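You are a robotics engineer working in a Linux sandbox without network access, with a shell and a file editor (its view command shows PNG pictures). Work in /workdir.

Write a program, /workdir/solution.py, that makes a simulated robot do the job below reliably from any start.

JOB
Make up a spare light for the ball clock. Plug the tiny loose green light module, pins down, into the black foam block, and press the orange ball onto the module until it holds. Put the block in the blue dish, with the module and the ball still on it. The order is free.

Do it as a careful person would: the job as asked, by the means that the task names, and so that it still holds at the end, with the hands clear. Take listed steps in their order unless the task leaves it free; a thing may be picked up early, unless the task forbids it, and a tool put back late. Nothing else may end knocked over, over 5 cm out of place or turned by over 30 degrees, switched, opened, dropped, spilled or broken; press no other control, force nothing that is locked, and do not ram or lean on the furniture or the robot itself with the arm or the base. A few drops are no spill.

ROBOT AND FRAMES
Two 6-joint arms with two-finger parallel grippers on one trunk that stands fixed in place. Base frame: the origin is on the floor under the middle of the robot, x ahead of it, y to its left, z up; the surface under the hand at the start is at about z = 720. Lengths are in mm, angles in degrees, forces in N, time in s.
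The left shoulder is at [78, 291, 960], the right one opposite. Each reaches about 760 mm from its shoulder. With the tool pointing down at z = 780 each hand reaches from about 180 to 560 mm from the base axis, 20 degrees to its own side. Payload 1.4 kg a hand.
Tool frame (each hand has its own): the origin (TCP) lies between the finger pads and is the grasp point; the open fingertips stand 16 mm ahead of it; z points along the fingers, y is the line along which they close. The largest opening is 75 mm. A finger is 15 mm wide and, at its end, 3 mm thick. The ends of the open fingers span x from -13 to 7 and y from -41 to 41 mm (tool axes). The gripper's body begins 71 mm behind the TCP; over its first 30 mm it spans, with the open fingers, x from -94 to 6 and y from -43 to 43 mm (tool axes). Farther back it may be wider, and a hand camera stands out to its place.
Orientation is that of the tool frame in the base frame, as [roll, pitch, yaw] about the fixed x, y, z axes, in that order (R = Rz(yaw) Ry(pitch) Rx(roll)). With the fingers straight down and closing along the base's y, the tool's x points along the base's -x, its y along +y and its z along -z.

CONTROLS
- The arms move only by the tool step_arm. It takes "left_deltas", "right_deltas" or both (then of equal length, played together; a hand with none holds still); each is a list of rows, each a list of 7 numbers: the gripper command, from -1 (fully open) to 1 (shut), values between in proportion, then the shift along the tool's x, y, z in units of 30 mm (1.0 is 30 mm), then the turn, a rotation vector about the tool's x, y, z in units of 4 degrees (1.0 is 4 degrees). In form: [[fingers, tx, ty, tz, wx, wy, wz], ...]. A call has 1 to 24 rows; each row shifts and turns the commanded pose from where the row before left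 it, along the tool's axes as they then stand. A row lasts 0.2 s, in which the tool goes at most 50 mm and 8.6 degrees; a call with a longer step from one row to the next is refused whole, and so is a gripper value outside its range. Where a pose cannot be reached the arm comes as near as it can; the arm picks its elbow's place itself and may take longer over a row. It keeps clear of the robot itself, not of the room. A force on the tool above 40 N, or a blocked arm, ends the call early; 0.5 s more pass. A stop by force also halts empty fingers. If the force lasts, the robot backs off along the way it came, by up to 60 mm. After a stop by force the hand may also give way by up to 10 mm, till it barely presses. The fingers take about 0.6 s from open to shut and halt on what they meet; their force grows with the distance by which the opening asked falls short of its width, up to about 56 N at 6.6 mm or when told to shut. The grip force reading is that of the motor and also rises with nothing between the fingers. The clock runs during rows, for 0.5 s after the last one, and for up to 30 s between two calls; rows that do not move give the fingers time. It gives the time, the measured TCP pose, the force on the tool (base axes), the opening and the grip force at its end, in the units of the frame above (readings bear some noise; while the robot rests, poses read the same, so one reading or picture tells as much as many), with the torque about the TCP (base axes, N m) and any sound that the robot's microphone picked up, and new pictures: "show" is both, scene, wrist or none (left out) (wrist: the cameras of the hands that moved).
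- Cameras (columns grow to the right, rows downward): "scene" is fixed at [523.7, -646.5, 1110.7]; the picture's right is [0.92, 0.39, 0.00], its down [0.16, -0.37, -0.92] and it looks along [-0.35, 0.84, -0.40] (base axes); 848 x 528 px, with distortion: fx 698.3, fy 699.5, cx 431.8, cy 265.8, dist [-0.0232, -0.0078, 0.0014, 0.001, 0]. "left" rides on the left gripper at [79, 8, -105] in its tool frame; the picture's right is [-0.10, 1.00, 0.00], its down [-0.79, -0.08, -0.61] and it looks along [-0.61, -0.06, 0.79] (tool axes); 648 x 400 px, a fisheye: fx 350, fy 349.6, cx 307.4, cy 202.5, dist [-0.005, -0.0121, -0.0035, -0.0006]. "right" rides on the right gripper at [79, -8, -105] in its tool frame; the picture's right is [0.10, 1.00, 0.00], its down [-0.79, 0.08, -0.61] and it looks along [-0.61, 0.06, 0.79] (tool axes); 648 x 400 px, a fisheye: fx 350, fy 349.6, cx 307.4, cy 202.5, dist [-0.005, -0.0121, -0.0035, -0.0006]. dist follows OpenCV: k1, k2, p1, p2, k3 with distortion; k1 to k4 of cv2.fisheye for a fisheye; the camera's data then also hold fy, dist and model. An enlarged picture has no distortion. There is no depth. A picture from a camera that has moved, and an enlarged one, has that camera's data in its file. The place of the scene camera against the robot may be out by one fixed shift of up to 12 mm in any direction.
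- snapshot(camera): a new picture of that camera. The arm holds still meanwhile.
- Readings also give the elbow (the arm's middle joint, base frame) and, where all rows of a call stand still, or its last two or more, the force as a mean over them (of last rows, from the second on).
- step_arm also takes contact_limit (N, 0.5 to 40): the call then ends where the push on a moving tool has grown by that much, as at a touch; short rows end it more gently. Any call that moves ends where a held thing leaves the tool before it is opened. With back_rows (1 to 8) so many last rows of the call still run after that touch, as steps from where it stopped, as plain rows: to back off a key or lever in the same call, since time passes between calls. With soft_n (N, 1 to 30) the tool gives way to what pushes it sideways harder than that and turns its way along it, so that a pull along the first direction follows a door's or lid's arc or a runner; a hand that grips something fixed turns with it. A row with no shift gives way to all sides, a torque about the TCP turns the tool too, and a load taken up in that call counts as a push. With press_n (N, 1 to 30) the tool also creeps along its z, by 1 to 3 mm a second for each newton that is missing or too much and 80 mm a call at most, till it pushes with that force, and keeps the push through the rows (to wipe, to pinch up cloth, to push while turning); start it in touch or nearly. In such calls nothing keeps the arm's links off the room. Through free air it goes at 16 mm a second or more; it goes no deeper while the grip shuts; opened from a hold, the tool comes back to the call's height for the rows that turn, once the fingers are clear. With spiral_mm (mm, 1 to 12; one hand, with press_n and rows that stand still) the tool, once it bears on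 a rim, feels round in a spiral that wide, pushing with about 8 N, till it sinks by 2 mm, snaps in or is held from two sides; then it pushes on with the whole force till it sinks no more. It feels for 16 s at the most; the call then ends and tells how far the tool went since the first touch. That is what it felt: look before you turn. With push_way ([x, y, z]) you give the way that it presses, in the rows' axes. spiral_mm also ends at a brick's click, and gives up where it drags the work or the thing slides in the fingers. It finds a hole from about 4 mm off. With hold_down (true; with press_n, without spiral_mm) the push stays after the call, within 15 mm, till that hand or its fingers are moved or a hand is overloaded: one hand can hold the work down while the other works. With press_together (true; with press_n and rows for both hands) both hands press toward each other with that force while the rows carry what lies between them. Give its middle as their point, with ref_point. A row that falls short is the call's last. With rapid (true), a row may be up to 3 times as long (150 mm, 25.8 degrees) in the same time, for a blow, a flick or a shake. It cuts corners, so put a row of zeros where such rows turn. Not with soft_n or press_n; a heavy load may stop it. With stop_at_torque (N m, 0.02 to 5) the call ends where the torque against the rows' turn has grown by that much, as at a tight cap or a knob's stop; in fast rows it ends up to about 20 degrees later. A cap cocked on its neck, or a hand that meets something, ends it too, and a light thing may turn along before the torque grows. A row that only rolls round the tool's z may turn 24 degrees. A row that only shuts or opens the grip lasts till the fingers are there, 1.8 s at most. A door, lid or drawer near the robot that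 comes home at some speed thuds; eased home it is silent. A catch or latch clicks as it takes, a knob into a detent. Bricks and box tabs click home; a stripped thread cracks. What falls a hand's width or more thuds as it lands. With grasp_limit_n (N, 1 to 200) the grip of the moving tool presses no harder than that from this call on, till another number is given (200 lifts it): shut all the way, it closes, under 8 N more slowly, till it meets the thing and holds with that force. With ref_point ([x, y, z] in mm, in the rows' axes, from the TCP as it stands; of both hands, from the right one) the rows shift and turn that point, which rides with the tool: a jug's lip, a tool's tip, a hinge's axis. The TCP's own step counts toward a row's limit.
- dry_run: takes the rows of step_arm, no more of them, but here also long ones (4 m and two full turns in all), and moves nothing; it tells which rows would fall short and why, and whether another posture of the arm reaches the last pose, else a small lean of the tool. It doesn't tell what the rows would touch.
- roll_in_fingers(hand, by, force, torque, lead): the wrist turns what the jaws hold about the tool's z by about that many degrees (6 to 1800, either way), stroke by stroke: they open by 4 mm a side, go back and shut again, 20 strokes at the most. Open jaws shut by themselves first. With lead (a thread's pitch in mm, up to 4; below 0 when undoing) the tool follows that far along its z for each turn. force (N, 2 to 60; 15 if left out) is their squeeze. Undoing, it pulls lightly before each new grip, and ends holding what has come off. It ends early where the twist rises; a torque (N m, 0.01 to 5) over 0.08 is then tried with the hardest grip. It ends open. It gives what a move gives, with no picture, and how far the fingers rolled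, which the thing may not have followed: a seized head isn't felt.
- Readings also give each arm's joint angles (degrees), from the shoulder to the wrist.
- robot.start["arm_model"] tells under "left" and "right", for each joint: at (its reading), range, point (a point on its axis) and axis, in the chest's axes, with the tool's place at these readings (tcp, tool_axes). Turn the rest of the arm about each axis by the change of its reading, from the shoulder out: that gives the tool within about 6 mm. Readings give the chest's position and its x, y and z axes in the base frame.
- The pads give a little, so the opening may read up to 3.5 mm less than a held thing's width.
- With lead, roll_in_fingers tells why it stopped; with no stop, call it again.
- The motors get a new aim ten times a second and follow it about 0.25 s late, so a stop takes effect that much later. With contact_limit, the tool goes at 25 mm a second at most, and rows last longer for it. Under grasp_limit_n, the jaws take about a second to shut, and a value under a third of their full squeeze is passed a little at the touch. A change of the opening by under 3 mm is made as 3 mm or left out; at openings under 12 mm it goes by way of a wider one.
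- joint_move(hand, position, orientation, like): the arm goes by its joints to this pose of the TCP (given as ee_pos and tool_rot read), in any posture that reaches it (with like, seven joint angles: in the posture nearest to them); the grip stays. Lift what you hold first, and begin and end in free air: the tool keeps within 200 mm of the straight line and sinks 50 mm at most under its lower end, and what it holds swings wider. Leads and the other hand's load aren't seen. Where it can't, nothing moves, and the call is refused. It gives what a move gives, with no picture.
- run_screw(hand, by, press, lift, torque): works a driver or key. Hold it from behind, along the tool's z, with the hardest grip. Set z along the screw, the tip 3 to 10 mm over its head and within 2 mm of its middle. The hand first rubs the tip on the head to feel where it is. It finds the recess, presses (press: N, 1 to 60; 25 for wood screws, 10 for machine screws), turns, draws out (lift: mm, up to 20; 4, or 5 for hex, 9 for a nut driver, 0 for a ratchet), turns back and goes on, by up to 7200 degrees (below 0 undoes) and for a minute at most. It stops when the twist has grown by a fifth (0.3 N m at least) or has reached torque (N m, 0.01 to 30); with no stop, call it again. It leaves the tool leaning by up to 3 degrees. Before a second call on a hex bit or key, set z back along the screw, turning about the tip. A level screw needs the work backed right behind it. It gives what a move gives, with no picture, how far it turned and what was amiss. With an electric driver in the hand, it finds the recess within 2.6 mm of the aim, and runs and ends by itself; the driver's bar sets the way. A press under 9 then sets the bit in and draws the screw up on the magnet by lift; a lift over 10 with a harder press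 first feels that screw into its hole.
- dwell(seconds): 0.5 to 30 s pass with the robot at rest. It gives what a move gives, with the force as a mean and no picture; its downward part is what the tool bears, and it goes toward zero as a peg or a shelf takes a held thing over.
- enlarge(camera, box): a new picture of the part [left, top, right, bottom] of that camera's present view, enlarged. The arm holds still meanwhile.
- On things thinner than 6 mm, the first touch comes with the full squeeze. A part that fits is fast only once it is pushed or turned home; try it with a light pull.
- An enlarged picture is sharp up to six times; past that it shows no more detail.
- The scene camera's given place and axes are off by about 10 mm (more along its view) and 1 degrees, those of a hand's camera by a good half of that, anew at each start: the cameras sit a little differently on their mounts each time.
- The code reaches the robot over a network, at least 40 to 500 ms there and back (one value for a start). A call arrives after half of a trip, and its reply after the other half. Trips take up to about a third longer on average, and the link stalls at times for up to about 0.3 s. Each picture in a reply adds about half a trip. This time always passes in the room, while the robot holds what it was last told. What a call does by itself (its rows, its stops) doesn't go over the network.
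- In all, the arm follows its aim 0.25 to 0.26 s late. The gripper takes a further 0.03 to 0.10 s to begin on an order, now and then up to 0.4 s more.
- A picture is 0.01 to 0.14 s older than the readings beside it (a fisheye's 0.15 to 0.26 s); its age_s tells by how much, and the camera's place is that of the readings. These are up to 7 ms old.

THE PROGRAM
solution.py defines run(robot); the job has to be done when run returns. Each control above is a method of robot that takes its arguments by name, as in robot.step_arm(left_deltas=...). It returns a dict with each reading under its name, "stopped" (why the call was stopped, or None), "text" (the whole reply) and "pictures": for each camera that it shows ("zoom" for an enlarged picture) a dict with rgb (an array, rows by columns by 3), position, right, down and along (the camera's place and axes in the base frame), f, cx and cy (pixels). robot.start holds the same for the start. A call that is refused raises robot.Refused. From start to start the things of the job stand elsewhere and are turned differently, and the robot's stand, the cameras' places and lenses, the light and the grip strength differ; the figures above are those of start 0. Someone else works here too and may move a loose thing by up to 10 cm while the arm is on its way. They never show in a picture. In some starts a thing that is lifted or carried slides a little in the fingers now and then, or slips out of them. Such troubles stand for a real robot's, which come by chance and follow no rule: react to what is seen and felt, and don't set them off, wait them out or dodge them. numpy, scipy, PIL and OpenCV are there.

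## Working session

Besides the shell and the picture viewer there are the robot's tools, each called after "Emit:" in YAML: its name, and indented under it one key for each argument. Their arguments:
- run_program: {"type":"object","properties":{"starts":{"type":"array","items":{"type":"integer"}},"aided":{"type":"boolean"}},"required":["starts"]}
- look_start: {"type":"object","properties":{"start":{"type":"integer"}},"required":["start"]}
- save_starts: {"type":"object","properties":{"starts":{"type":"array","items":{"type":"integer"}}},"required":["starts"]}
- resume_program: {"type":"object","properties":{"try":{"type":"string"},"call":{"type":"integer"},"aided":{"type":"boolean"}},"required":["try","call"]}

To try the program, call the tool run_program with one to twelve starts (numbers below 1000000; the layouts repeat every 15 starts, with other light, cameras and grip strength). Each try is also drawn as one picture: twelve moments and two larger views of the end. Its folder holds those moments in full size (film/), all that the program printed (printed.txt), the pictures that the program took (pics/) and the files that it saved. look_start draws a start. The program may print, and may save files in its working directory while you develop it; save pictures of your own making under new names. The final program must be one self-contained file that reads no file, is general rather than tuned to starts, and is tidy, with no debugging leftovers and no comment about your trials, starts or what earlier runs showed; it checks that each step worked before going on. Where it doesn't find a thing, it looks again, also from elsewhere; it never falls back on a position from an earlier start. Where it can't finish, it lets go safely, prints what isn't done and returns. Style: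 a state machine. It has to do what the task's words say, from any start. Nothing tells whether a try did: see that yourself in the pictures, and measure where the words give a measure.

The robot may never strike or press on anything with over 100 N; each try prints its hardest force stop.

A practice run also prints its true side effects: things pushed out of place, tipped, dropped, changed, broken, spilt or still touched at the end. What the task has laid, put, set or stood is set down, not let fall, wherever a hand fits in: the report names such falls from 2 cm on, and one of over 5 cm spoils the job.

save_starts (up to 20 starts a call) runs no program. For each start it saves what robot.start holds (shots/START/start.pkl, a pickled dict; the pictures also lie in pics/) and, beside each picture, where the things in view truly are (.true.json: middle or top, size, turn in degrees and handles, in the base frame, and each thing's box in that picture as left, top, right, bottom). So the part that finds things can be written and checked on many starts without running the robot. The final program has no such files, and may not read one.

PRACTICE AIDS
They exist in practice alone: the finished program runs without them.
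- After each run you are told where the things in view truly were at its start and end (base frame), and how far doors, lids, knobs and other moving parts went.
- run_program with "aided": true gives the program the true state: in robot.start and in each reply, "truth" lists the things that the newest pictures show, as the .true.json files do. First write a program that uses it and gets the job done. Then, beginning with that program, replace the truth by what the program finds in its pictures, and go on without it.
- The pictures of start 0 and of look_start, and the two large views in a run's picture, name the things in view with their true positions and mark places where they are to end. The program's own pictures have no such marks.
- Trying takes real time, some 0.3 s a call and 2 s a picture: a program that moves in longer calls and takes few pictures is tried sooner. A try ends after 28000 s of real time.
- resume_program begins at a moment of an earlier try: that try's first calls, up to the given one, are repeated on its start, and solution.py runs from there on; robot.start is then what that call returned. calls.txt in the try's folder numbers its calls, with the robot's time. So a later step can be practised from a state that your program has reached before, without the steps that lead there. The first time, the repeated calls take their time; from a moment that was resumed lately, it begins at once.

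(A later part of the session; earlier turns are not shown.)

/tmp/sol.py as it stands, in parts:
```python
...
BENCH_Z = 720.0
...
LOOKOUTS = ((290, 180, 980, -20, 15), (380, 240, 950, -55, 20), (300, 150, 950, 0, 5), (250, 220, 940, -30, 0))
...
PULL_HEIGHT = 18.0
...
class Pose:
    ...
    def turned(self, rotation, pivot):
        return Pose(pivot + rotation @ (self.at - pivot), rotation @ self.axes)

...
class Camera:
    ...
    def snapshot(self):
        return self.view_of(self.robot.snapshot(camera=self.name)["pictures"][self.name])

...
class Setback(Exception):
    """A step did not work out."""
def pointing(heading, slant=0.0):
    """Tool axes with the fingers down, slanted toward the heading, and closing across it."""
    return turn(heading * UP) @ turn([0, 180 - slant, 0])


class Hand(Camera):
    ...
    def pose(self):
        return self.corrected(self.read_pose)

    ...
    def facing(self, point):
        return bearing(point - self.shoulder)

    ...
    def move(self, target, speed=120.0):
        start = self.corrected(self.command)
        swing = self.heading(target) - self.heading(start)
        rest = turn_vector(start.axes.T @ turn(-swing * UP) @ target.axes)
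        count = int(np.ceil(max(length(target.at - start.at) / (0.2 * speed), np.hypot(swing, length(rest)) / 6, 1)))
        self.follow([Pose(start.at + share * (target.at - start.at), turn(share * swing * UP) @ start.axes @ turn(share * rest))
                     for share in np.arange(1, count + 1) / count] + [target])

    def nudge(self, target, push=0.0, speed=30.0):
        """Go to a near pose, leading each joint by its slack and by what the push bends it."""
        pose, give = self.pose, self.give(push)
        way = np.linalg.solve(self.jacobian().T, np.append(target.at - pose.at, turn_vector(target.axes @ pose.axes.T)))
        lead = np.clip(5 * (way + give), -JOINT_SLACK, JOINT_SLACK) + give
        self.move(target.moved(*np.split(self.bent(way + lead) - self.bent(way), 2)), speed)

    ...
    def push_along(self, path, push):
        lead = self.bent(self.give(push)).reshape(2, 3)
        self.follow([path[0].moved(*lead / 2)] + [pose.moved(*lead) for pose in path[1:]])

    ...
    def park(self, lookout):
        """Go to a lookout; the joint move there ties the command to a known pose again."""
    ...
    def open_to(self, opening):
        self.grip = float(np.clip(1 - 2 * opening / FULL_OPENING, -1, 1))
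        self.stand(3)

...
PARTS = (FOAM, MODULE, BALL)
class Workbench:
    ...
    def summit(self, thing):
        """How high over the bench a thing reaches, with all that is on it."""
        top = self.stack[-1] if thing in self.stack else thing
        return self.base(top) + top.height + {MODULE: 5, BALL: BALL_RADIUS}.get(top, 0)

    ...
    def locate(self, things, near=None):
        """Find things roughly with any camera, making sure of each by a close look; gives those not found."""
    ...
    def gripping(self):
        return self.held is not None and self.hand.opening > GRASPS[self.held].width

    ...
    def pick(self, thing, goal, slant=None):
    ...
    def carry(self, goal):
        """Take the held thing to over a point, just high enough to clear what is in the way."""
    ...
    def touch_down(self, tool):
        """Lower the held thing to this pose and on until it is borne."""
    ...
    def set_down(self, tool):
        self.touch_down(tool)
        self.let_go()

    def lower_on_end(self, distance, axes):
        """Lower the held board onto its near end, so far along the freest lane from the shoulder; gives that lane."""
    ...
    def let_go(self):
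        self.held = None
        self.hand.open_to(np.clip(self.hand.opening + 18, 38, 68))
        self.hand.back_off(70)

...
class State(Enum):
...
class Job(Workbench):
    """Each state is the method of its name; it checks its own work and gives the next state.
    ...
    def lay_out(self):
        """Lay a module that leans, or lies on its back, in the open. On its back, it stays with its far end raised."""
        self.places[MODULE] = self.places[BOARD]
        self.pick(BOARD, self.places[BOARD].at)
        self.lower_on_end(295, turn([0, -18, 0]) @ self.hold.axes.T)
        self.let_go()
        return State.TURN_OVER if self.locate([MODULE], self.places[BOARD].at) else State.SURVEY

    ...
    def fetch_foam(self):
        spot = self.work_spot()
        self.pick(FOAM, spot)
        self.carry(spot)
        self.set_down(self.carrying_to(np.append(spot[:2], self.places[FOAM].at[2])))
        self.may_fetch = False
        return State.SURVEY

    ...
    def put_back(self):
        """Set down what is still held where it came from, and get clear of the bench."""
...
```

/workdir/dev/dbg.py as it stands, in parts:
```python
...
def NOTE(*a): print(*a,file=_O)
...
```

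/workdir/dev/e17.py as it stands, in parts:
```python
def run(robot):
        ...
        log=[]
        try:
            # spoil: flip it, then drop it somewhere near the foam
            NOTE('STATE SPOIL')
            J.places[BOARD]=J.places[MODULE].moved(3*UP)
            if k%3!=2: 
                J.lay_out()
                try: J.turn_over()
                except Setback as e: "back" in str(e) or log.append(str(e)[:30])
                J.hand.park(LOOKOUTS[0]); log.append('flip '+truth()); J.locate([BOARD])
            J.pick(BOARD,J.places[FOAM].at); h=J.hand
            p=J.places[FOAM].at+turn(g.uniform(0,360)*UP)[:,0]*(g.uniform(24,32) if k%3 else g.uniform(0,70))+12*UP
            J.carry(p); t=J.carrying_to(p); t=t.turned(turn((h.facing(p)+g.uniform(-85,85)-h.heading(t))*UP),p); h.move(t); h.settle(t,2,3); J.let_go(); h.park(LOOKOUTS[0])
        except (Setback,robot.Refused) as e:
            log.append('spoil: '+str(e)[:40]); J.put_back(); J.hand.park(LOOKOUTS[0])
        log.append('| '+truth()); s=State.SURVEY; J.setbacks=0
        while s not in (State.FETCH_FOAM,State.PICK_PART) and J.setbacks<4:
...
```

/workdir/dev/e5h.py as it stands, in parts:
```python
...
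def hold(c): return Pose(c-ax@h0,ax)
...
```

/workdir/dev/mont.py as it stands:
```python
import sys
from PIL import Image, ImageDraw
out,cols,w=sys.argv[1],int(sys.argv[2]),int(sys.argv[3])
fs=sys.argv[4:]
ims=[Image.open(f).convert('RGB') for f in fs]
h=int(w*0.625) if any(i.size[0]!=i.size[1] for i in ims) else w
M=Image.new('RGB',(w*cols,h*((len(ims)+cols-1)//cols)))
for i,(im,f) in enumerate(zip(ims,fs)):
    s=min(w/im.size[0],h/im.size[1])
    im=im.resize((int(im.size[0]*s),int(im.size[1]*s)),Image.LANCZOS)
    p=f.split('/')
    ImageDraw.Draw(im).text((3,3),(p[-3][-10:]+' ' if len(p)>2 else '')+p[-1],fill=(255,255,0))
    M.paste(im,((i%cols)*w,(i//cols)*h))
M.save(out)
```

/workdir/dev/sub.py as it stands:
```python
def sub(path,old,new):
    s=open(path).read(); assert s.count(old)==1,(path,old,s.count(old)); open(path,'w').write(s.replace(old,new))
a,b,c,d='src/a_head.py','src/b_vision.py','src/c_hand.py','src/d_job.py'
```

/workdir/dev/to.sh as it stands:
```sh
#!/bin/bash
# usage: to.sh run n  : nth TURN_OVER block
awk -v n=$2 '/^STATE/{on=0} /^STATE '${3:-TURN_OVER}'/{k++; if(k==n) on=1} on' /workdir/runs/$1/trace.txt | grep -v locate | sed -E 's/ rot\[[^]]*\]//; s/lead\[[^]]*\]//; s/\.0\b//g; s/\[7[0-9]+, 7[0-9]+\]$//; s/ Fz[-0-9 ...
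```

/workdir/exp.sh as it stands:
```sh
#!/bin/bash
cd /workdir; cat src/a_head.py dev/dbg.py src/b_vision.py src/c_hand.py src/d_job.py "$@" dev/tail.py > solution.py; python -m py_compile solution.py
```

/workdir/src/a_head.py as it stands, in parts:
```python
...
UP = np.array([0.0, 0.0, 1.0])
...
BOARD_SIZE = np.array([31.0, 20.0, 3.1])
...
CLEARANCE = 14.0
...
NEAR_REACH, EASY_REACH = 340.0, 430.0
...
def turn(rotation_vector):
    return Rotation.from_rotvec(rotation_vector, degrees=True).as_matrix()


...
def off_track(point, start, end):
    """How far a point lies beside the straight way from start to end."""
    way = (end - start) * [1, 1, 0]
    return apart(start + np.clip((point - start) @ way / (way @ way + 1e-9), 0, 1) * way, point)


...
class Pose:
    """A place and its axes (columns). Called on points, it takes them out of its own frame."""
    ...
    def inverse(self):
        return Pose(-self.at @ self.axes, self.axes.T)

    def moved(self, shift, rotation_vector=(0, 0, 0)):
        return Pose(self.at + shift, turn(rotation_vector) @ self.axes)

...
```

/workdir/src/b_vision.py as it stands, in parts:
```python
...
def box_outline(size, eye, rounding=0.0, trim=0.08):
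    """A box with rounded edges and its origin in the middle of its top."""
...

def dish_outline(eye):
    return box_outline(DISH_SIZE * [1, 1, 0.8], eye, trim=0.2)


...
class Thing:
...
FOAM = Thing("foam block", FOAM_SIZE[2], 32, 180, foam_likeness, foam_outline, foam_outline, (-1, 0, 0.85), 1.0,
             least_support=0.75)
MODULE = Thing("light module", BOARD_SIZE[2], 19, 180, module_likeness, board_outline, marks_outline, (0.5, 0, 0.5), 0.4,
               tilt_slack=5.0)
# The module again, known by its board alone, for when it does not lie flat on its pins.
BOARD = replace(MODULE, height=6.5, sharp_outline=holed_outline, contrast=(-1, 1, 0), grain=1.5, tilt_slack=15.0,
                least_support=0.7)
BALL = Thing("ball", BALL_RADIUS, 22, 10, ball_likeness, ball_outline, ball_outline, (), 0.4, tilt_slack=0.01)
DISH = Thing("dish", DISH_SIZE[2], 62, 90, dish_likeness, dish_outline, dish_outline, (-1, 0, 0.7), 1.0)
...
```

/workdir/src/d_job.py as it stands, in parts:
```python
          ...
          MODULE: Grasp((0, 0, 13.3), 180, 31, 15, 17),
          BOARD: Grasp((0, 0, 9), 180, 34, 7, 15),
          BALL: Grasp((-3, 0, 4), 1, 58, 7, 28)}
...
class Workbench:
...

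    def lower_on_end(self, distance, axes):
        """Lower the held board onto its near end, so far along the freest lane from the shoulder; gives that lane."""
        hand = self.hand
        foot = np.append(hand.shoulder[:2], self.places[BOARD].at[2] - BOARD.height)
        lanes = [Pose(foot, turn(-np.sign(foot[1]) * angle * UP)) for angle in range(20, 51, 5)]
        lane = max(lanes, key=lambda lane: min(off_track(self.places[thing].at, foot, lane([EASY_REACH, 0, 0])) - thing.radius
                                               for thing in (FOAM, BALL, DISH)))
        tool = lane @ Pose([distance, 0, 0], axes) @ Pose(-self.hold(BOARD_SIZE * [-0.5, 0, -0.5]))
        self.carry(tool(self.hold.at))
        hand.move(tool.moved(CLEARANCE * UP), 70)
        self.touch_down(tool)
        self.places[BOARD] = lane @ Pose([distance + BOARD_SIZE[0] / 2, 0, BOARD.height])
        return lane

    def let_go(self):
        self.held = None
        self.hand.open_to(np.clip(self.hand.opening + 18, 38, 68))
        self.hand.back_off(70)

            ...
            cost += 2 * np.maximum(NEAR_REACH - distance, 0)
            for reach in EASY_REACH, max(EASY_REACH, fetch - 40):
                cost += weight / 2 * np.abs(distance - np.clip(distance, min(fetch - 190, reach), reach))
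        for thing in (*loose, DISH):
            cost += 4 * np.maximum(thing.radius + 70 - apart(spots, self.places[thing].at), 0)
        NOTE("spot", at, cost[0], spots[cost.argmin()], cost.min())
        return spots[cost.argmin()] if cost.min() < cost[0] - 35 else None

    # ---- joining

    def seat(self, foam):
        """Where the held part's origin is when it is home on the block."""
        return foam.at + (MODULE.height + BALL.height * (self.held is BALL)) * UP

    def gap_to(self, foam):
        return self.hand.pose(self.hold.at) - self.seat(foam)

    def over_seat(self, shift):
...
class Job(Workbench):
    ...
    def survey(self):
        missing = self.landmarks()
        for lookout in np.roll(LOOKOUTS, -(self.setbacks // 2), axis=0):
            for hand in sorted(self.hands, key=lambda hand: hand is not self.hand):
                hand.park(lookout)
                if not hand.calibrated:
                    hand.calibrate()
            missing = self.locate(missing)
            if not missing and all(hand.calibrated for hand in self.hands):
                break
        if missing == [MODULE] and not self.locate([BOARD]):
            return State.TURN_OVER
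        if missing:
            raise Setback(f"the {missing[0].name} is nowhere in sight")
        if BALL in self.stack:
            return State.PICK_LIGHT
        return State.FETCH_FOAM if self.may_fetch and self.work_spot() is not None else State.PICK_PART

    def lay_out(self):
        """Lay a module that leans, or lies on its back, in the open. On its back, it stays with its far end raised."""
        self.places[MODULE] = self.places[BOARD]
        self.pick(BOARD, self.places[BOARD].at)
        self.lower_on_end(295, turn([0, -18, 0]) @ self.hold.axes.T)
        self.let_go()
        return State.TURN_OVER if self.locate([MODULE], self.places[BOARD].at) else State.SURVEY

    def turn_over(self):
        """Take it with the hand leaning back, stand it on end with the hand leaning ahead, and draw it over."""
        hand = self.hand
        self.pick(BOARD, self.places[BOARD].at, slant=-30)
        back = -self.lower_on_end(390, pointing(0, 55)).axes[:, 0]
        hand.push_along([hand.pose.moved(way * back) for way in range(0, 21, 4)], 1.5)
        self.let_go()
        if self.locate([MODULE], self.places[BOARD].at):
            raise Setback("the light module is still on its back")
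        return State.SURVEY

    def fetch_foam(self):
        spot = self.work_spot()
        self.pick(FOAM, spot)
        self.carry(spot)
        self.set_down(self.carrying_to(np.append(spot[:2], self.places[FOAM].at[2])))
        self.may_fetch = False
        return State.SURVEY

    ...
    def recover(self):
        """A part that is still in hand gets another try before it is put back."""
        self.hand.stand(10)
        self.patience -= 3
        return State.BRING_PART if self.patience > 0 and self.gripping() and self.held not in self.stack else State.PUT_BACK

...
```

```bash
cd /workdir && cp src_v4/b_vision.py src/ && cp src_v4/a_head.py src/ && cat > /tmp/ed.py <<'E'
exec(open('dev/sub.py').read())
sub(b,'''BALL = Thing("ball"''','''# The module again, known by its board alone, for when it does not lie flat on its pins.
BOARD = replace(MODULE, height=6.5, sharp_outline=slab_outline, contrast=(-1, 0.85, 0.15), grain=1.5, tilt_slack=15.0,
                least_support=0.84)
BALL = Thing("ball"''')
sub(b,'''def dish_outline(eye):''','''def slab_outline(eye):
    return box_outline(BOARD_SIZE * [1, 1, 0.35], eye)


def dish_outline(eye):''')
s=open(d).read()
i=s.index('    def lower_on_end(self'); j=s.index('    def let_go(self):')
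s=s[:i]+s[j:]
i=s.index('    def lay_out(self):'); j=s.index('    def fetch_foam(self):')
s=s[:i]+'''    def lay_out(self):
        """Lay a module that leans, or lies on its back, in the open. On its back, it stays with its far end raised."""
        self.places[MODULE] = self.places[BOARD]
        self.pick(BOARD, self.places[BOARD].at)
        lying = self.free_lane() @ Pose([305, 0, 0], turn([0, -16, 0]))
        self.carry(lying.at)
        self.set_down(lying @ self.hold.inverse())
        self.places[BOARD] = lying
        return State.TURN_OVER if self.locate([MODULE], lying.at) else State.SURVEY

    def turn_over(self):
        """Take it with the fingers pointing back, swing them ahead until it stands on end, and draw it over that."""
        self.pick(BOARD, self.places[BOARD].at, slant=-30)
        hand, lane = self.hand, self.free_lane()
        standing = lane @ Pose([390, 0, BOARD_SIZE[0] / 2 - BOARD.height], pointing(0, 55)) @ Pose(-self.hold.at)
        hand.nudge(hand.pose.moved(CLEARANCE * UP))
        hand.move(standing.moved(CLEARANCE * UP), 70)
        self.touch_down(standing)
        hand.push_along([hand.pose.moved(-way * lane.axes[:, 0]) for way in range(0, 21, 4)], 1.5)
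        self.let_go()
        if self.locate([MODULE], standing.at):
            raise Setback("the light module is still on its back")
        return State.SURVEY

'''+s[j:]
open(d,'w').write(s)
sub(d,'''    # ---- joining
''','''    def free_lane(self):
        """A pose under the shoulder, level with the module's board, that points along the freest strip of the bench."""
        foot = np.append(self.hand.shoulder[:2], self.places[BOARD].at[2])
        lanes = [Pose(foot, turn(-np.sign(foot[1]) * angle * UP)) for angle in range(20, 51, 5)]
        return max(lanes, key=lambda lane: min(off_track(self.places[thing].at, foot, lane([EASY_REACH, 0, 0]))
                                               - thing.radius - self.summit(thing) for thing in (FOAM, BALL, DISH)))

    # ---- joining
''')
sub(d,'            return State.TURN_OVER\n','            return State.LAY_OUT\n')
sub(d,'''        return State.BRING_PART if self.patience > 0 and self.gripping() and self.held not in self.stack else State.PUT_BACK''',
'''        again = self.patience > 0 and self.gripping() and self.held in PARTS[len(self.stack):]
        return State.BRING_PART if again else State.PUT_BACK''')
sub(d,'34, 7, 15)','34, 10, 15)')
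sub('dev/e17.py','"back" in str(e) or log.append(str(e)[:30])','"back" in str(e) or log.append(str(e)[:30]); J.put_back()')
E
python /tmp/ed.py; ./exp.sh dev/e17.py
```

```text
(no output)
```

Emit:
run_program:
  starts: [5,10,11]
  aided: true

```text
start 5: the program crashed; ended at 51 s after 61 calls; force stops 0; side effects: none; picture: runs/065_start5/film.png
truly, at the start (base frame, mm): black foam block middle [508.0, 105.0, 724.0], turned 102.0 degrees; light module from the foam block middle [395.0, 76.0, 724.0], turned -48.0 degrees; blue dish middle [457.0, -146.0, 731.0], turned 121.0 degrees; alkaline cell middle [568.0, 440.0, 729.0], turned -90.0 degrees; sponge middle [600.0, 555.0, 736.0]; alkaline cell middle [588.0, 440.0, 729.0], turned -90.0 degrees; red flat cell tub middle [580.0, 655.0, 745.0], turned -90.0 degrees; small cell tray middle [600.0, 440.0, 726.0], turned -90.0 degrees; rechargeable cell middle [608.0, 440.0, 729.0], turned -90.0 degrees; rechargeable cell middle [628.0, 440.0, 729.0], turned -90.0 degrees; cell tester middle [615.0, 310.0, 733.0], turned -90.0 degrees; tester contact slider middle [597.0, 278.0, 745.0], slid to -0.0 (shut 0.0, open 12.0); ping pong ball middle [580.0, -40.0, 740.0], turned -90.0 degrees
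truly, at the end (base frame, mm): black foam block middle [353.0, 4.0, 724.0], turned 79.0 degrees; light module from the foam block middle [395.0, 76.0, 724.0], turned -48.0 degrees; blue dish middle [457.0, -146.0, 731.0], turned 121.0 degrees; ping pong ball middle [580.0, -40.0, 740.0], turned -90.0 degrees; tester contact slider middle [597.0, 278.0, 745.0], slid to -0.0 (shut 0.0, open 12.0); cell tester middle [615.0, 310.0, 733.0], turned -90.0 degrees
truly, parts that move: tester contact slider slides from 0 (shut) to 12 (open) mm: -0 at the start, -0 to -0 on the way, -0 at the end
Traceback (most recent call last):
  File "solution.py", line 1249, in run
    try: _run(robot)
         ~~~~^^^^^^^
  File "solution.py", line 1211, in run
    J=Job(robot); J.survey() is State.FETCH_FOAM and J.fetch_foam() and J.survey(); g=np.random.default_rng(int(abs(robot.start['left_ee_pos'][0])*10))
                                                     ~~~~~~~~~~~~^^
  File "solution.py", line 1071, in fetch_foam
    self.carry(spot)
    ~~~~~~~~~~^^^^^^
  File "solution.py", line 874, in carry
    hand.move(self.carrying_to(np.append(goal[:2], height)), 70)
    ~~~~~~~~~^^^^^^^^^^^^^^^^^^^^^^^^^^^^^^^^^^^^^^^^^^^^^^^^^^^
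  File "solution.py", line 589, in move
    self.follow([Pose(start.at + share * (target.at - start.at), turn(share * swing * UP) @ start.axes @ turn(share * rest))
    ~~~~~~~~~~~^^^^^^^^^^^^^^^^^^^^^^^^^^^^^^^^^^^^^^^^^^^^^^^^^^^^^^^^^^^^^^^^^^^^^^^^^^^^^^^^^^^^^^^^^^^^^^^^^^^^^^^^^^^^^
  File "solution.py", line 582, in follow
    raise Setback(self.reply["stopped"])
<run_path>.Setback: stopped in row 15 (left hand): the held thing left the tool; the commanded pose is now the measured one

start 10: the program crashed; ended at 322 s after 570 calls; force stops 0; side effects: led spare tipped; led spare on the floor; picture: runs/065_start10/film.png
truly, at the start (base frame, mm): black foam block middle [523.0, 127.0, 724.0], turned -55.0 degrees; light module from the foam block middle [389.0, 146.0, 724.0], turned -15.0 degrees; blue dish middle [362.0, 25.0, 731.0], turned 68.0 degrees; tester contact slider middle [597.0, 328.0, 745.0], slid to -0.0 (shut 0.0, open 12.0); ping pong ball middle [580.0, 10.0, 740.0], turned -90.0 degrees; cell tester middle [615.0, 360.0, 733.0], turned -90.0 degrees; alkaline cell middle [568.0, 490.0, 729.0], turned -90.0 degrees; alkaline cell middle [588.0, 490.0, 729.0], turned -90.0 degrees
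truly, at the end (base frame, mm): black foam block middle [458.0, 110.0, 724.0], turned -60.0 degrees; blue dish middle [362.0, 25.0, 731.0], turned 68.0 degrees; tester contact slider middle [597.0, 328.0, 745.0], slid to -0.0 (shut 0.0, open 12.0); ping pong ball middle [580.0, 10.0, 740.0], turned -90.0 degrees; cell tester middle [615.0, 360.0, 733.0], turned -90.0 degrees
truly, parts that move: tester contact slider slides from 0 (shut) to 12 (open) mm: -0 at the start, -0 to -0 on the way, -0 at the end
flip 422,173/0 spoil: a pose is out of the left hand's reach | 420,175/0
Traceback (most recent call last):
  File "solution.py", line 1249, in run
    try: _run(robot)
         ~~~~^^^^^^^
  File "solution.py", line 1238, in run
    if o in (State.LAY_OUT,State.TURN_OVER): log.append(o.name[:4]+' '+truth())
                                                        ~~~~~~~~~~~~~~^~~~~~~~
TypeError: can only concatenate str (not "NoneType") to str

start 11: the program ran to its end; ended at 458 s after 399 calls; force stops 0; side effects: none; picture: runs/065_start11/film.png
truly, at the start (base frame, mm): black foam block middle [436.0, 113.0, 724.0], turned 2.0 degrees; light module from the foam block middle [337.0, 232.0, 724.0], turned -139.0 degrees; blue dish middle [374.0, -150.0, 731.0], turned 38.0 degrees; ping pong ball middle [480.0, 10.0, 740.0], turned -90.0 degrees; tester contact slider middle [497.0, 329.0, 745.0], slid to -0.0 (shut 0.0, open 12.0); cell tester middle [515.0, 360.0, 733.0], turned -90.0 degrees; green carrier board middle [545.0, -305.0, 757.0], turned -86.0 degrees; alkaline cell middle [468.0, 490.0, 729.0], turned -90.0 degrees; sleeve offcut middle [622.0, -190.0, 757.0], turned -98.0 degrees; alkaline cell middle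 [488.0, 490.0, 729.0], turned -90.0 degrees
truly, at the end (base frame, mm): black foam block middle [438.0, 120.0, 724.0], turned 3.0 degrees; light module from the foam block middle [336.0, 205.0, 724.0], turned -143.0 degrees; blue dish middle [374.0, -150.0, 731.0], turned 38.0 degrees; tester contact slider middle [497.0, 329.0, 745.0], slid to -0.0 (shut 0.0, open 12.0); ping pong ball middle [480.0, 10.0, 740.0], turned -90.0 degrees; green carrier board middle [545.0, -305.0, 757.0], turned -86.0 degrees; cell tester middle [515.0, 360.0, 733.0], turned -90.0 degrees; bare copper lead middle [605.0, -280.0, 754.0], turned -70.0 degrees; sleeve offcut middle [622.0, -190.0, 757.0], turned -98.0 degrees; offcut tin middle [635.0, -195.0, 761.0], turned -84.0 degrees; sleeve offcut middle [635.0, -195.0, 757.0], turned -84.0 degrees; sleeve offcut middle [648.0, -200.0, 757.0], turned -70.0 degrees; alkaline cell middle [468.0, 490.0, 729.0], turned -90.0 degrees; alkaline cell middle [488.0, 490.0, 729.0], turned -90.0 degrees; soldering iron middle [641.0, -415.0, 787.0], turned 0.0 degrees; small cell tray middle [500.0, 490.0, 726.0], turned -90.0 degrees
truly, parts that move: tester contact slider slides from 0 (shut) to 12 (open) mm: -0 at the start, -0 to -0 on the way, -0 at the end
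spoil: a pose is out of the left hand's reach | 336,232/0
spoil: a pose is out of the left hand's reach | 335,233/0
spoil: the light module has shifted in the fing | 338,229/0
spoil: the light module has shifted in the fing | 339,226/0
spoil: stopped in row 4 (left hand): the held t | 336,205/0
```

```bash
cd /workdir && grep -n STATE runs/065_start10/trace.txt | tr '\n' ' '; echo; dev/to.sh 065_start10 1 SPOIL | awk '/^hold/{k++} k==2' | head -20 | cut -c1-70; echo ....; dev/to.sh 065_start10 1 LAY_OUT | tail -42 | cut -c1-80; echo; dev/to.sh 065_start11 1 SPOIL | tail -22 | cut -c1-80
```

```text
70:STATE SPOIL 213:STATE SURVEY 228:STATE SPOIL 305:STATE SURVEY 354:STATE LAY_OUT 
hold [-2.5 0.1 15.3] [ -0.5 145.9 0.7]
 l t124 n7 at[345.4 194.3 744.1] w19.1 g12.1 
 mod [344, 200, 734] -18 0 
 l t127.8 n16 at[416.1 170.4 750.4] w19.4 g8.7 
 mod [430, 171, 735] -18 35 
 l t129.1 n3 at[416.3 170.6 747. ] w19.4 g8.6 
 mod [431, 170, 732] -18 35 
 l t130.1 n2 at[416.5 169.2 746.9] w19.4 g8.6 
 mod [432, 170, 732] -18 33 
 l t131.2 n2 at[417. 170.3 746.2] w19.4 g8.2 
 mod [432, 170, 732] -18 32 
 l t132.2 n2 at[416.8 169.5 746.2] w19.4 g8.6 
 l t133.3 n2 at[417.2 170.1 745.9] w19.4 g8.5 
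 l t134.6 n3 at[418.9 168.2 744.6] w19.4 g8.7 
 mod [435, 169, 731] -18 28 
 l t136.4 n6 at[403.3 174. 745.3] w19.4 g8.3 
 mod [419, 174, 731] -18 28 
 l t137.9 n3 at[402.3 172.5 745.8] w38.2 g0.1 
 mod [422, 173, 724] -18 0 
 l t140 n7 at[347.5 194. 783.2] w38.5 g0.1 
....
STATE LAY_OUT
 r t317.8 n5 at[ 217.5 -330.7 950.5] w38.2 g0.1 
 r t318.6 n0 at[ 217.5 -330.7 950.5] w38.2 g0.1 

 l t47.4 n2 at[339.1 228.7 736.2] w33.9 g0 
 l t49.1 n2 at[338.8 227.1 736.2] w33.9 g0.1 
 l t50.9 n2 at[339.4 228.4 736.1] w33.9 g0.1 
 l t54.5 n5 at[342.4 226.2 735.7] w19.2 g13.4 {'grasp_limit_n': 10} 
 mod [341, 229, 724] -139 0 
 fit8 mod sup 1.00 at [342.2 225.6 721.2] yaw 41.8 tilt 3.6
hold [ 0.5 -0.1 14.5] [ -1.3 179.7 4. ]
 l t58.5 n8 at[341.8 226.4 758.7] w19.2 g13.2 
 mod [340, 229, 745] -139 0 
 l t62.5 n13 at[276.4 85.4 761.1] w19.2 g13 
 mod [280, 100, 744] -169 2 
 l t66.9 n13 at[335.7 228. 757.8] w19.2 g13 
 mod [334, 231, 743] -140 2 
 l t69.1 n4 at[339. 229.1 745.8] w19.2 g12.9 
 mod [337, 232, 732] -139 2 
 l t71 n3 at[337.9 228. 737.9] w19.2 g13.1 
 mod [336, 232, 724] -139 0 
 l t72.8 n2 at[338.2 229. 736.8] w19.2 g12.7 
 l t75 n3 at[336.4 230.4 737. ] w38.1 g0 
 l t78.4 n8 at[334.5 232.1 806. ] w38.1 g0 
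 l t82.2 n12 at[289.5 182.2 976.1] w38.1 g0.1 
 l t83.4 n0 at[289.5 182. 976.1] w38.1 g0 
```

```bash
cd /workdir && dev/to.sh 065_start10 1 SPOIL | awk '/^hold/{k++} k==1' | tail -12 | cut -c1-70; echo ...; dev/to.sh 065_start10 2 SPOIL | tail -36 | cut -c1-90
```

```text
 l t110.4 n7 at[360.6 190.9 744.1] w34.2 g0.1 
 fit21 mod sup 1.00 at [343.5 196.8 718.5] yaw 159.9 tilt 4.1
 l t112.3 n3 at[349.7 195.9 734.2] w34.2 g0.5 
 l t113.3 n2 at[349.1 194.6 734. ] w34.2 g0 
 l t114.4 n2 at[349.3 196.2 733.7] w34.2 g0 
 l t115.6 n3 at[348.4 194.5 733.2] w34.2 g0 
 l t116.7 n2 at[348.8 195.4 732.9] w34.2 g0.1 
 l t117.7 n2 at[348.4 194.6 732.8] w34.2 g0 
 l t118.8 n2 at[348.5 195.2 732.6] w34.2 g0 
 l t121.4 n5 at[345.3 195.1 732.4] w19.1 g11.9 {'grasp_limit_n': 10} 
 mod [344, 200, 724] -18 0 
 fit22 mod sup 1.00 at [339.9 196.9 718. ] yaw -19.8 tilt 3.5
...
slant 0
 l t238.8 n3 at[350.7 194.9 779.2] w38.2 g0 
 fit39 mod sup 1.00 at [347.5 196.4 721. ] yaw 160.4 tilt 1.2
 l t240.8 n3 at[351. 195.4 778.8] w34.2 g0 
 l t242.8 n7 at[359.5 192.8 743.5] w34.2 g0 
 fit40 mod sup 1.00 at [341.9 198.8 718.5] yaw 161 tilt 4.3
 l t244.6 n3 at[349. 196.9 734. ] w34.2 g0.1 
 l t246 n4 at[348.2 196.2 733.2] w34.2 g0.1 
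 l t247.1 n2 at[348.6 197.2 733. ] w34.2 g0 
 l t248.2 n2 at[348. 196.2 732.8] w34.2 g0.1 
 l t249.2 n2 at[348.1 197.1 732.7] w34.2 g0.1 
 l t250.3 n2 at[347.9 196.3 732.8] w34.2 g0 
 l t252.9 n5 at[343.7 195.9 732.3] w19.1 g14.5 {'grasp_limit_n': 10} 
 mod [342, 202, 724] -18 0 
 fit41 mod sup 1.00 at [337.5 198. 717.8] yaw -19.4 tilt 4.1
hold [-1.7 0.1 15.9] [ -1.1 145.9 1.5]
 l t255.4 n7 at[341.8 195.9 743.1] w19.1 g14.6 
 mod [340, 203, 733] -18 1 
 l t257.9 n16 at[379.1 183.4 745.4] w0 g11 stopped in row 8 (left hand): the held thing le
 mod [312, 211, 725] -17 1 
 l t259.4 n3 at[379.1 183.7 745.1] w38.2 g0.1 {'heard': 'thud'}
 mod [34, 276, 4] -135 166 [-4, 12]
 l t261.7 n8 at[362.7 191. 812.3] w38.2 g0 
 mod [35, 275, 4] -145 151 [-4, 12]
 l t263.7 n7 at[289.6 180.7 975. ] w38.2 g0.1 
 mod [35, 275, 4] -145 150 [-4, 12]
 l t264.5 n0 at[289.5 180.5 975.9] w38.2 g0 
 fit42 mod sup 0.75 at [662.2 368.9 732.4] yaw 86.3 tilt 5.9
 fit43 mod sup 0.81 at [ 583.9 -312.9 734.1] yaw 5.3 tilt 1.6
 fit44 mod sup 0.39 at [615.9 354.6 730.7] yaw 159.2 tilt 11.4
 fit45 mod sup 0.57 at [681.1 381. 719.3] yaw 176.5 tilt 9.5
slant 0
 l t270.1 n9 at[338.7 199.5 819.4] w38.2 g0.1 
 fit46 mod sup 0.00 at [341. 220.2 727.2] yaw 161 tilt 4.3
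 l t273 n6 at[289.5 179.7 976.4] w38.2 g0 
 l t273.8 n0 at[289.6 179.7 976.4] w38.2 g0.2 
```

```bash
cd /workdir && ls runs/057_start302/pics | head -8; python dev/mont.py /tmp/m.png 2 640 $(ls runs/057_start302/pics/*left.png | sed -n 2p) $(ls runs/057_start302/pics/*right.png | sed -n 2p)
```

```text
000_left.json
000_left.png
000_right.json
000_right.png
000_scene.json
000_scene.png
004_zoom.json
004_zoom.png
```

View /tmp/m.png

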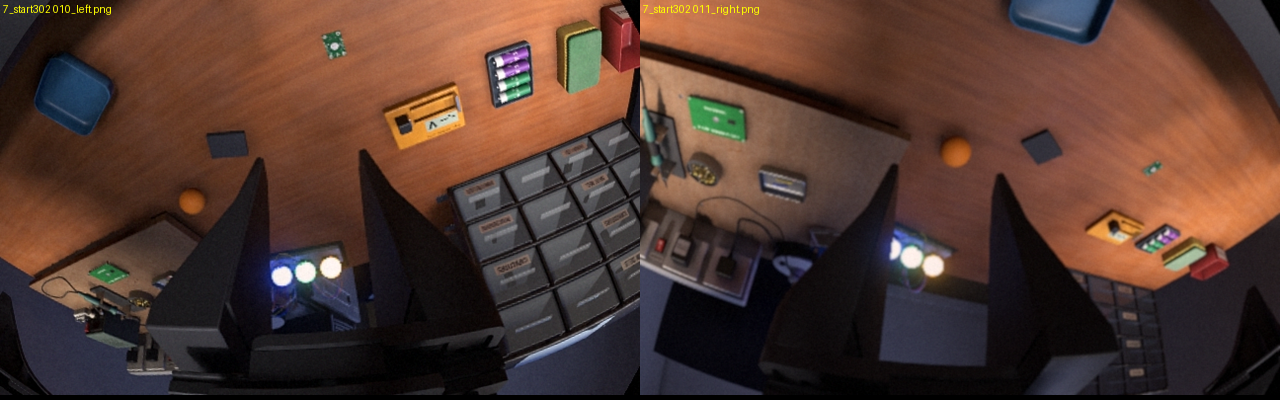

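```bash
cd /workdir && cat > /tmp/ed.py <<'E'
exec(open('dev/sub.py').read())
s=open(d).read()
i=s.index('    def free_lane(self'); j=s.index('    # ---- joining')
s=s[:i]+'''    def free_lane(self):
        """A pose on the bench before a shoulder that points across the arm, with the most room for a slanting hand."""
        lanes = [Pose([370, y, BENCH_Z], turn(-np.sign(y) * 90 * UP)) for y in (240, 180, -180, -240)]
        return max(lanes, key=lambda lane: min(off_track(self.places[thing].at, lane([-140, 0, 0]), lane([60, 0, 0]))
                                               - thing.radius - self.summit(thing) for thing in (FOAM, BALL, DISH)))

'''+s[j:]
i=s.index('    def lay_out(self):'); j=s.index('    def fetch_foam(self):')
s=s[:i]+'''    def lay_out(self):
        """Lay a module that leans, or lies on its back, in the open. On its back, it stays with its far end raised."""
        lying = self.free_lane() @ Pose(BOARD.height * UP, turn([0, -16, 0]))
        self.places[MODULE] = self.places[BOARD]
        self.pick(BOARD, lying.at)
        self.carry(lying.at)
        self.hand.move(lying.moved(CLEARANCE * UP) @ self.hold.inverse(), 70)
        self.set_down(lying @ self.hold.inverse())
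        self.places[BOARD] = lying
        return State.TURN_OVER if self.locate([MODULE], lying.at) else State.SURVEY

    def turn_over(self):
        """Take it with the fingers pointing back, swing them ahead until it stands on end, and draw it over that."""
        self.pick(BOARD, self.places[BOARD].at, slant=-30)
        hand, at, across = self.hand, self.places[BOARD].at, self.hand.pose.axes[:, 1]
        standing = hand.pose.turned(turn(-85 * across), at).moved((BOARD_SIZE[0] / 2 - BOARD.height) * UP)
        hand.nudge(hand.pose.moved(PULL_HEIGHT * UP))
        hand.move(standing.moved(PULL_HEIGHT * UP), 70)
        self.touch_down(standing)
        hand.push_along([hand.pose.moved(way * np.cross(UP, across)) for way in range(0, 21, 4)], 1.5)
        self.let_go()
        if self.locate([MODULE], at):
            raise Setback("the light module is still on its back")
        return State.SURVEY

'''+s[j:]
open(d,'w').write(s)
E
python /tmp/ed.py; cat > dev/e17.py <<'E'
def run(robot):
    J=Job(robot); g=np.random.default_rng(int(abs(robot.start['left_ee_pos'][0])*10))
    def truth():
        for cam in ('scene','left','right'):
            for o in robot.snapshot(camera=cam).get('truth') or []:
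                if o['name'].startswith('light module from'): return '%d,%d/%d'%(*o['centre'][:2],o.get('tilt'))
        return 'gone/0'
    def go(log,stop):
        s=State.SURVEY; J.setbacks=0; J.may_fetch=True
        while s not in stop and J.setbacks<4:
            try:
                NOTE('STATE',s.name); o=s; s=getattr(J,s.name.lower())()
            except (Setback,robot.Refused) as e:
                log.append('!'+str(e)[-28:]); J.setbacks+=1; s=State.RECOVER
            if o in (State.LAY_OUT,State.TURN_OVER): log.append(o.name[:4]+' '+truth())
        if log: print(*log)
    go([],[State.PICK_PART]); n=0
    for k in range(14):
        log=[]
        try:
            NOTE('STATE SPOIL')
            J.pick(MODULE,J.places[FOAM].at); h=J.hand; sd=np.sign(h.shoulder[1])
            p=J.places[FOAM].at+[g.uniform(-30,30),g.uniform(0,70),0]; J.carry(p); p[2]=722+g.uniform(88,100)
            h.move(Pose(p,pointing(h.facing(p)-sd*45,20))); h.move(Pose(p,pointing(h.facing(p)-sd*70,g.uniform(76,85))))
            J.held=None; h.open_to(38); h.park(LOOKOUTS[0])
        except (Setback,robot.Refused) as e:
            log.append('spoil: '+str(e)[-25:])
            with suppress(Setback): J.put_back()
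        t=truth()
        if int(t.split('/')[1])>8: log.append(t); n+=1
        go(log,[State.PICK_PART])
        if J.setbacks>=4 or n>=6: break
E
./exp.sh dev/e17.py
```

```text
(no output)
```

Emit:
run_program:
  starts: [5,10,11]
  aided: true

```text
start 5: the program ran to its end; ended at 917 s after 1028 calls; force stops 0; side effects: led spare tipped; picture: runs/066_start5/film.png
truly, at the start (base frame, mm): black foam block middle [508.0, 105.0, 724.0], turned 102.0 degrees; light module from the foam block middle [395.0, 76.0, 724.0], turned -48.0 degrees; blue dish middle [457.0, -146.0, 731.0], turned 121.0 degrees; alkaline cell middle [568.0, 440.0, 729.0], turned -90.0 degrees; sponge middle [600.0, 555.0, 736.0]; alkaline cell middle [588.0, 440.0, 729.0], turned -90.0 degrees; red flat cell tub middle [580.0, 655.0, 745.0], turned -90.0 degrees; small cell tray middle [600.0, 440.0, 726.0], turned -90.0 degrees; rechargeable cell middle [608.0, 440.0, 729.0], turned -90.0 degrees; rechargeable cell middle [628.0, 440.0, 729.0], turned -90.0 degrees; cell tester middle [615.0, 310.0, 733.0], turned -90.0 degrees; tester contact slider middle [597.0, 278.0, 745.0], slid to -0.0 (shut 0.0, open 12.0); ping pong ball middle [580.0, -40.0, 740.0], turned -90.0 degrees
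truly, at the end (base frame, mm): black foam block middle [353.0, 1.0, 724.0], turned 80.0 degrees; light module from the foam block middle [369.0, 250.0, 735.0], turned -110.0 degrees; blue dish middle [457.0, -146.0, 731.0], turned 121.0 degrees; tester contact slider middle [597.0, 278.0, 745.0], slid to -0.0 (shut 0.0, open 12.0); ping pong ball middle [580.0, -40.0, 740.0], turned -90.0 degrees; cell tester middle [615.0, 310.0, 733.0], turned -90.0 degrees
truly, parts that move: tester contact slider slides from 0 (shut) to 12 (open) mm: -0 at the start, -0 to -0 on the way, -0 at the end
spoil: e is now the measured one 382,42/164 LAY_ 371,242/164 TURN 365,272/0
425,-4/150 !pose is now the measured one LAY_ 379,270/141 LAY_ 367,243/161 TURN 366,271/0
360,57/150 LAY_ 374,240/160 ! module is still on its back TURN 369,250/90 !t module is nowhere in sight !t module is nowhere in sight !t module is nowhere in sight

start 10: the program ran to its end; ended at 555 s after 1091 calls; force stops 0; side effects: led spare tipped; picture: runs/066_start10/film.png
truly, at the start (base frame, mm): black foam block middle [523.0, 127.0, 724.0], turned -55.0 degrees; light module from the foam block middle [389.0, 146.0, 724.0], turned -15.0 degrees; blue dish middle [362.0, 25.0, 731.0], turned 68.0 degrees; tester contact slider middle [597.0, 328.0, 745.0], slid to -0.0 (shut 0.0, open 12.0); ping pong ball middle [580.0, 10.0, 740.0], turned -90.0 degrees; cell tester middle [615.0, 360.0, 733.0], turned -90.0 degrees; alkaline cell middle [568.0, 490.0, 729.0], turned -90.0 degrees; alkaline cell middle [588.0, 490.0, 729.0], turned -90.0 degrees
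truly, at the end (base frame, mm): black foam block middle [367.0, 168.0, 724.0], turned -56.0 degrees; light module from the foam block middle [412.0, 212.0, 724.0], turned -26.0 degrees; blue dish middle [362.0, 25.0, 731.0], turned 68.0 degrees; tester contact slider middle [597.0, 328.0, 745.0], slid to -0.0 (shut 0.0, open 12.0); cell tester middle [615.0, 360.0, 733.0], turned -90.0 degrees; ping pong ball middle [580.0, 10.0, 740.0], turned -90.0 degrees; alkaline cell middle [568.0, 490.0, 729.0], turned -90.0 degrees; alkaline cell middle [588.0, 490.0, 729.0], turned -90.0 degrees; small cell tray middle [600.0, 490.0, 726.0], turned -90.0 degrees; rechargeable cell middle [608.0, 490.0, 729.0], turned -90.0 degrees; rechargeable cell middle [628.0, 490.0, 729.0], turned -90.0 degrees; sponge middle [600.0, 605.0, 736.0]
truly, parts that move: tester contact slider slides from 0 (shut) to 12 (open) mm: -0 at the start, -0 to -0 on the way, -0 at the end
spoil: e is now the measured one
spoil:  of the left hand's reach
spoil:  of the left hand's reach
409,207/173 !pose is now the measured one LAY_ 412,212/150 !module is no longer in sight LAY_ 412,212/150 !module is no longer in sight LAY_ 412,212/150 !module is no longer in sight LAY_ 412,212/150

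start 11: the program ran to its end; ended at 649 s after 545 calls; force stops 0; side effects: led spare tipped; picture: runs/066_start11/film.png
truly, at the start (base frame, mm): black foam block middle [436.0, 113.0, 724.0], turned 2.0 degrees; light module from the foam block middle [337.0, 232.0, 724.0], turned -139.0 degrees; blue dish middle [374.0, -150.0, 731.0], turned 38.0 degrees; ping pong ball middle [480.0, 10.0, 740.0], turned -90.0 degrees; tester contact slider middle [497.0, 329.0, 745.0], slid to -0.0 (shut 0.0, open 12.0); cell tester middle [515.0, 360.0, 733.0], turned -90.0 degrees; green carrier board middle [545.0, -305.0, 757.0], turned -86.0 degrees; alkaline cell middle [468.0, 490.0, 729.0], turned -90.0 degrees; sleeve offcut middle [622.0, -190.0, 757.0], turned -98.0 degrees; alkaline cell middle [488.0, 490.0, 729.0], turned -90.0 degrees
truly, at the end (base frame, mm): black foam block middle [380.0, 58.0, 724.0], turned -6.0 degrees; light module from the foam block middle [467.0, 46.0, 730.0], turned -14.0 degrees; blue dish middle [374.0, -150.0, 731.0], turned 38.0 degrees; tester contact slider middle [497.0, 329.0, 745.0], slid to -0.0 (shut 0.0, open 12.0); ping pong ball middle [480.0, 10.0, 740.0], turned -90.0 degrees; green carrier board middle [545.0, -305.0, 757.0], turned -86.0 degrees; cell tester middle [515.0, 360.0, 733.0], turned -90.0 degrees; bare copper lead middle [605.0, -280.0, 754.0], turned -70.0 degrees; sleeve offcut middle [622.0, -190.0, 757.0], turned -98.0 degrees; offcut tin middle [635.0, -195.0, 761.0], turned -84.0 degrees; sleeve offcut middle [635.0, -195.0, 757.0], turned -84.0 degrees; sleeve offcut middle [648.0, -200.0, 757.0], turned -70.0 degrees; alkaline cell middle [468.0, 490.0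, 729.0], turned -90.0 degrees; alkaline cell middle [488.0, 490.0, 729.0], turned -90.0 degrees; soldering iron middle [641.0, -415.0, 787.0], turned 0.0 degrees; small cell tray middle [500.0, 490.0, 726.0], turned -90.0 degrees
truly, parts that move: tester contact slider slides from 0 (shut) to 12 (open) mm: -0 at the start, -0 to -0 on the way, -0 at the end; second right parts cabinet drawer slides from 0 (shut) to 125 (open) mm: 0 at the start, 0 to 0 on the way, 0 at the end; top right parts cabinet drawer slides from 0 (shut) to 125 (open) mm: 0 at the start, 0 to 0 on the way, 0 at the end
spoil: e is now the measured one
371,87/17
467,46/90 !t module is nowhere in sight !t module is nowhere in sight !t module is nowhere in sight !t module is nowhere in sight
```

```bash
cd /workdir && for n in 1 3; do dev/to.sh 066_start5 $n | sed -n '/^hold/,$p' | grep -v fit | paste -s -d' ' | sed -E 's/ l t/\n/g' | cut -c1-90; done; echo; dev/to.sh 066_start10 1 LAY_OUT | tail -14 | cut -c1-80; dev/to.sh 066_start10 2 LAY_OUT | grep -E "fit|slant| l "| cut -c1-80;  dev/to.sh 066_start5 2 LAY_OUT | tail -12 | cut -c1-80
```

```text
hold [-0.7 0.1 15.4] [ 5. 143.8 -11.6] 
239.5 n6 at[365. 235.8 753.8] w19.5 g13.3   mod [371, 243, 741] 87 164  
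243.7 n16 at[365.1 252.9 758.3] w19.5 g13.8   mod [369, 237, 750] -79 81  
245.6 n4 at[363.2 252.6 745.7] w19.5 g13.5   mod [367, 237, 737] -85 81  
247.2 n3 at[363.5 252. 743.6] w19.5 g13.7   mod [368, 237, 736] -85 80  
249.4 n6 at[362.7 271.1 743.6] w19.5 g14   mod [367, 255, 736] -84 80  
251.3 n3 at[363.1 271.9 743.6] w38.4 g0.1   mod [365, 272, 724] -83 0  found mod scene [37
hold [-0.3 -0. 13.6] [ -8.7 144.3 26.4] 
729.1 n6 at[367.5 234.4 753.8] w19.2 g13.4   mod [372, 241, 741] -91 160  
733.3 n16 at[368.8 250.4 758.2] w19.2 g12.6   mod [372, 235, 750] 136 89  
735.1 n4 at[366.9 249.8 745.8] w19.2 g13   mod [370, 235, 738] 113 88  
736.7 n3 at[367.2 248.4 743.4] w19.2 g13   mod [371, 233, 736] 109 88  
738.9 n6 at[365.2 267.2 743.6] w19.2 g13.2   mod [369, 251, 736] 107 88  
740.6 n3 at[365.4 268.1 743.4] w38.1 g0.1   mod [369, 250, 735] -110 90  
743.5 n3 at[365.5 275.3 750. ] w38.1 g0 

 fit68 mod sup 0.98 at [414.9 205.8 732.2] yaw 156.1 tilt 28.4
 l t327 n3 at[384.1 218.7 776. ] w35.3 g0 
 l t328.8 n6 at[395. 213.2 752.2] w35.3 g0.1 
 l t330.1 n3 at[400.5 213.6 756.4] w35.3 g0.1 
 fit69 mod sup 1.00 at [413.4 206. 733.5] yaw 155.7 tilt 28.4
 l t332.1 n4 at[401. 211.4 744.5] w35.3 g0.1 
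 l t333.3 n3 at[405.3 209.2 747.5] w35.3 g0 
 l t334.8 n4 at[407.6 209.6 744.3] w35.3 g0.1 
 l t337.8 n5 at[408. 209.4 744.3] w17.6 g12.1 {'grasp_limit_n': 10} 
 mod [411, 211, 724] -22 149 
 fit70 mod sup 0.97 at [412.2 207.5 733.5] yaw -24.2 tilt 29.2
hold [ 3.4 -0.1 11.3] [ -13.1 -134.7 -35.4]
 l t340.5 n9 at[407.8 210. 758.5] w0 g44.1 stopped in row 4 (left hand): the hel
 mod [412, 212, 724] -26 150 
slant 35
 l t399.3 n8 at[318.3 229.5 813.9] w38.2 g0.1 
 fit91 mod sup 1.00 at [417.8 203.2 730.4] yaw 152.8 tilt 30
slant 40
 l t402.1 n3 at[357.9 233.1 809.3] w38.2 g0 
 fit92 mod sup 0.91 at [420.6 203.4 729.1] yaw 152.6 tilt 30.3
slant 40
 l t404.9 n3 at[387.7 220. 775. ] w38.2 g0 
 fit93 mod sup 0.82 at [416.4 203.2 730.3] yaw 152.6 tilt 30.6
 fit94 mod sup 0.88 at [418.4 202.1 730.2] yaw 152.4 tilt 30.4
 l t407 n3 at[388.2 220.2 775.2] w33.8 g0.1 
 l t408.9 n6 at[399.4 209.9 750.2] w33.8 g0 
 l t410.1 n3 at[403.7 211.5 754.2] w33.8 g0.1 
 fit95 mod sup 0.73 at [416.1 204.8 732. ] yaw 153 tilt 30.6
 fit96 mod sup 0.71 at [381. 203.9 714.3] yaw 166.2 tilt 29.4
 fit78 mod sup 1.00 at [422.9 -12.2 727.7] yaw 139.9 tilt 28.1
 l t387.2 n4 at[421.9 -11.7 744.9] w35.3 g0.2 
 l t388.6 n2 at[420.8 -9.5 739.1] w35.3 g0 
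 l t390 n2 at[421. -11.9 739.5] w35.3 g0 
 l t393.2 n5 at[420.6 -13.5 739.3] w18.9 g9.2 {'grasp_limit_n': 10} 
 mod [424, -6, 724] 137 158 
 fit79 mod sup 1.00 at [421.6 -14.6 728.1] yaw -42.4 tilt 19.3
hold [-0.6 -0.1 11.3] [ 5.7 -167.7 27.8]
 l t396.3 n7 at[420.6 -13.3 757.8] w18.9 g9.8 
 mod [424, -6, 742] 137 158 
 l t401.6 n20 at[366.8 239. 758.2] w0 g3.9 stopped in row 20 (left hand): the he
 mod [378, 262, 727] 172 126 
```

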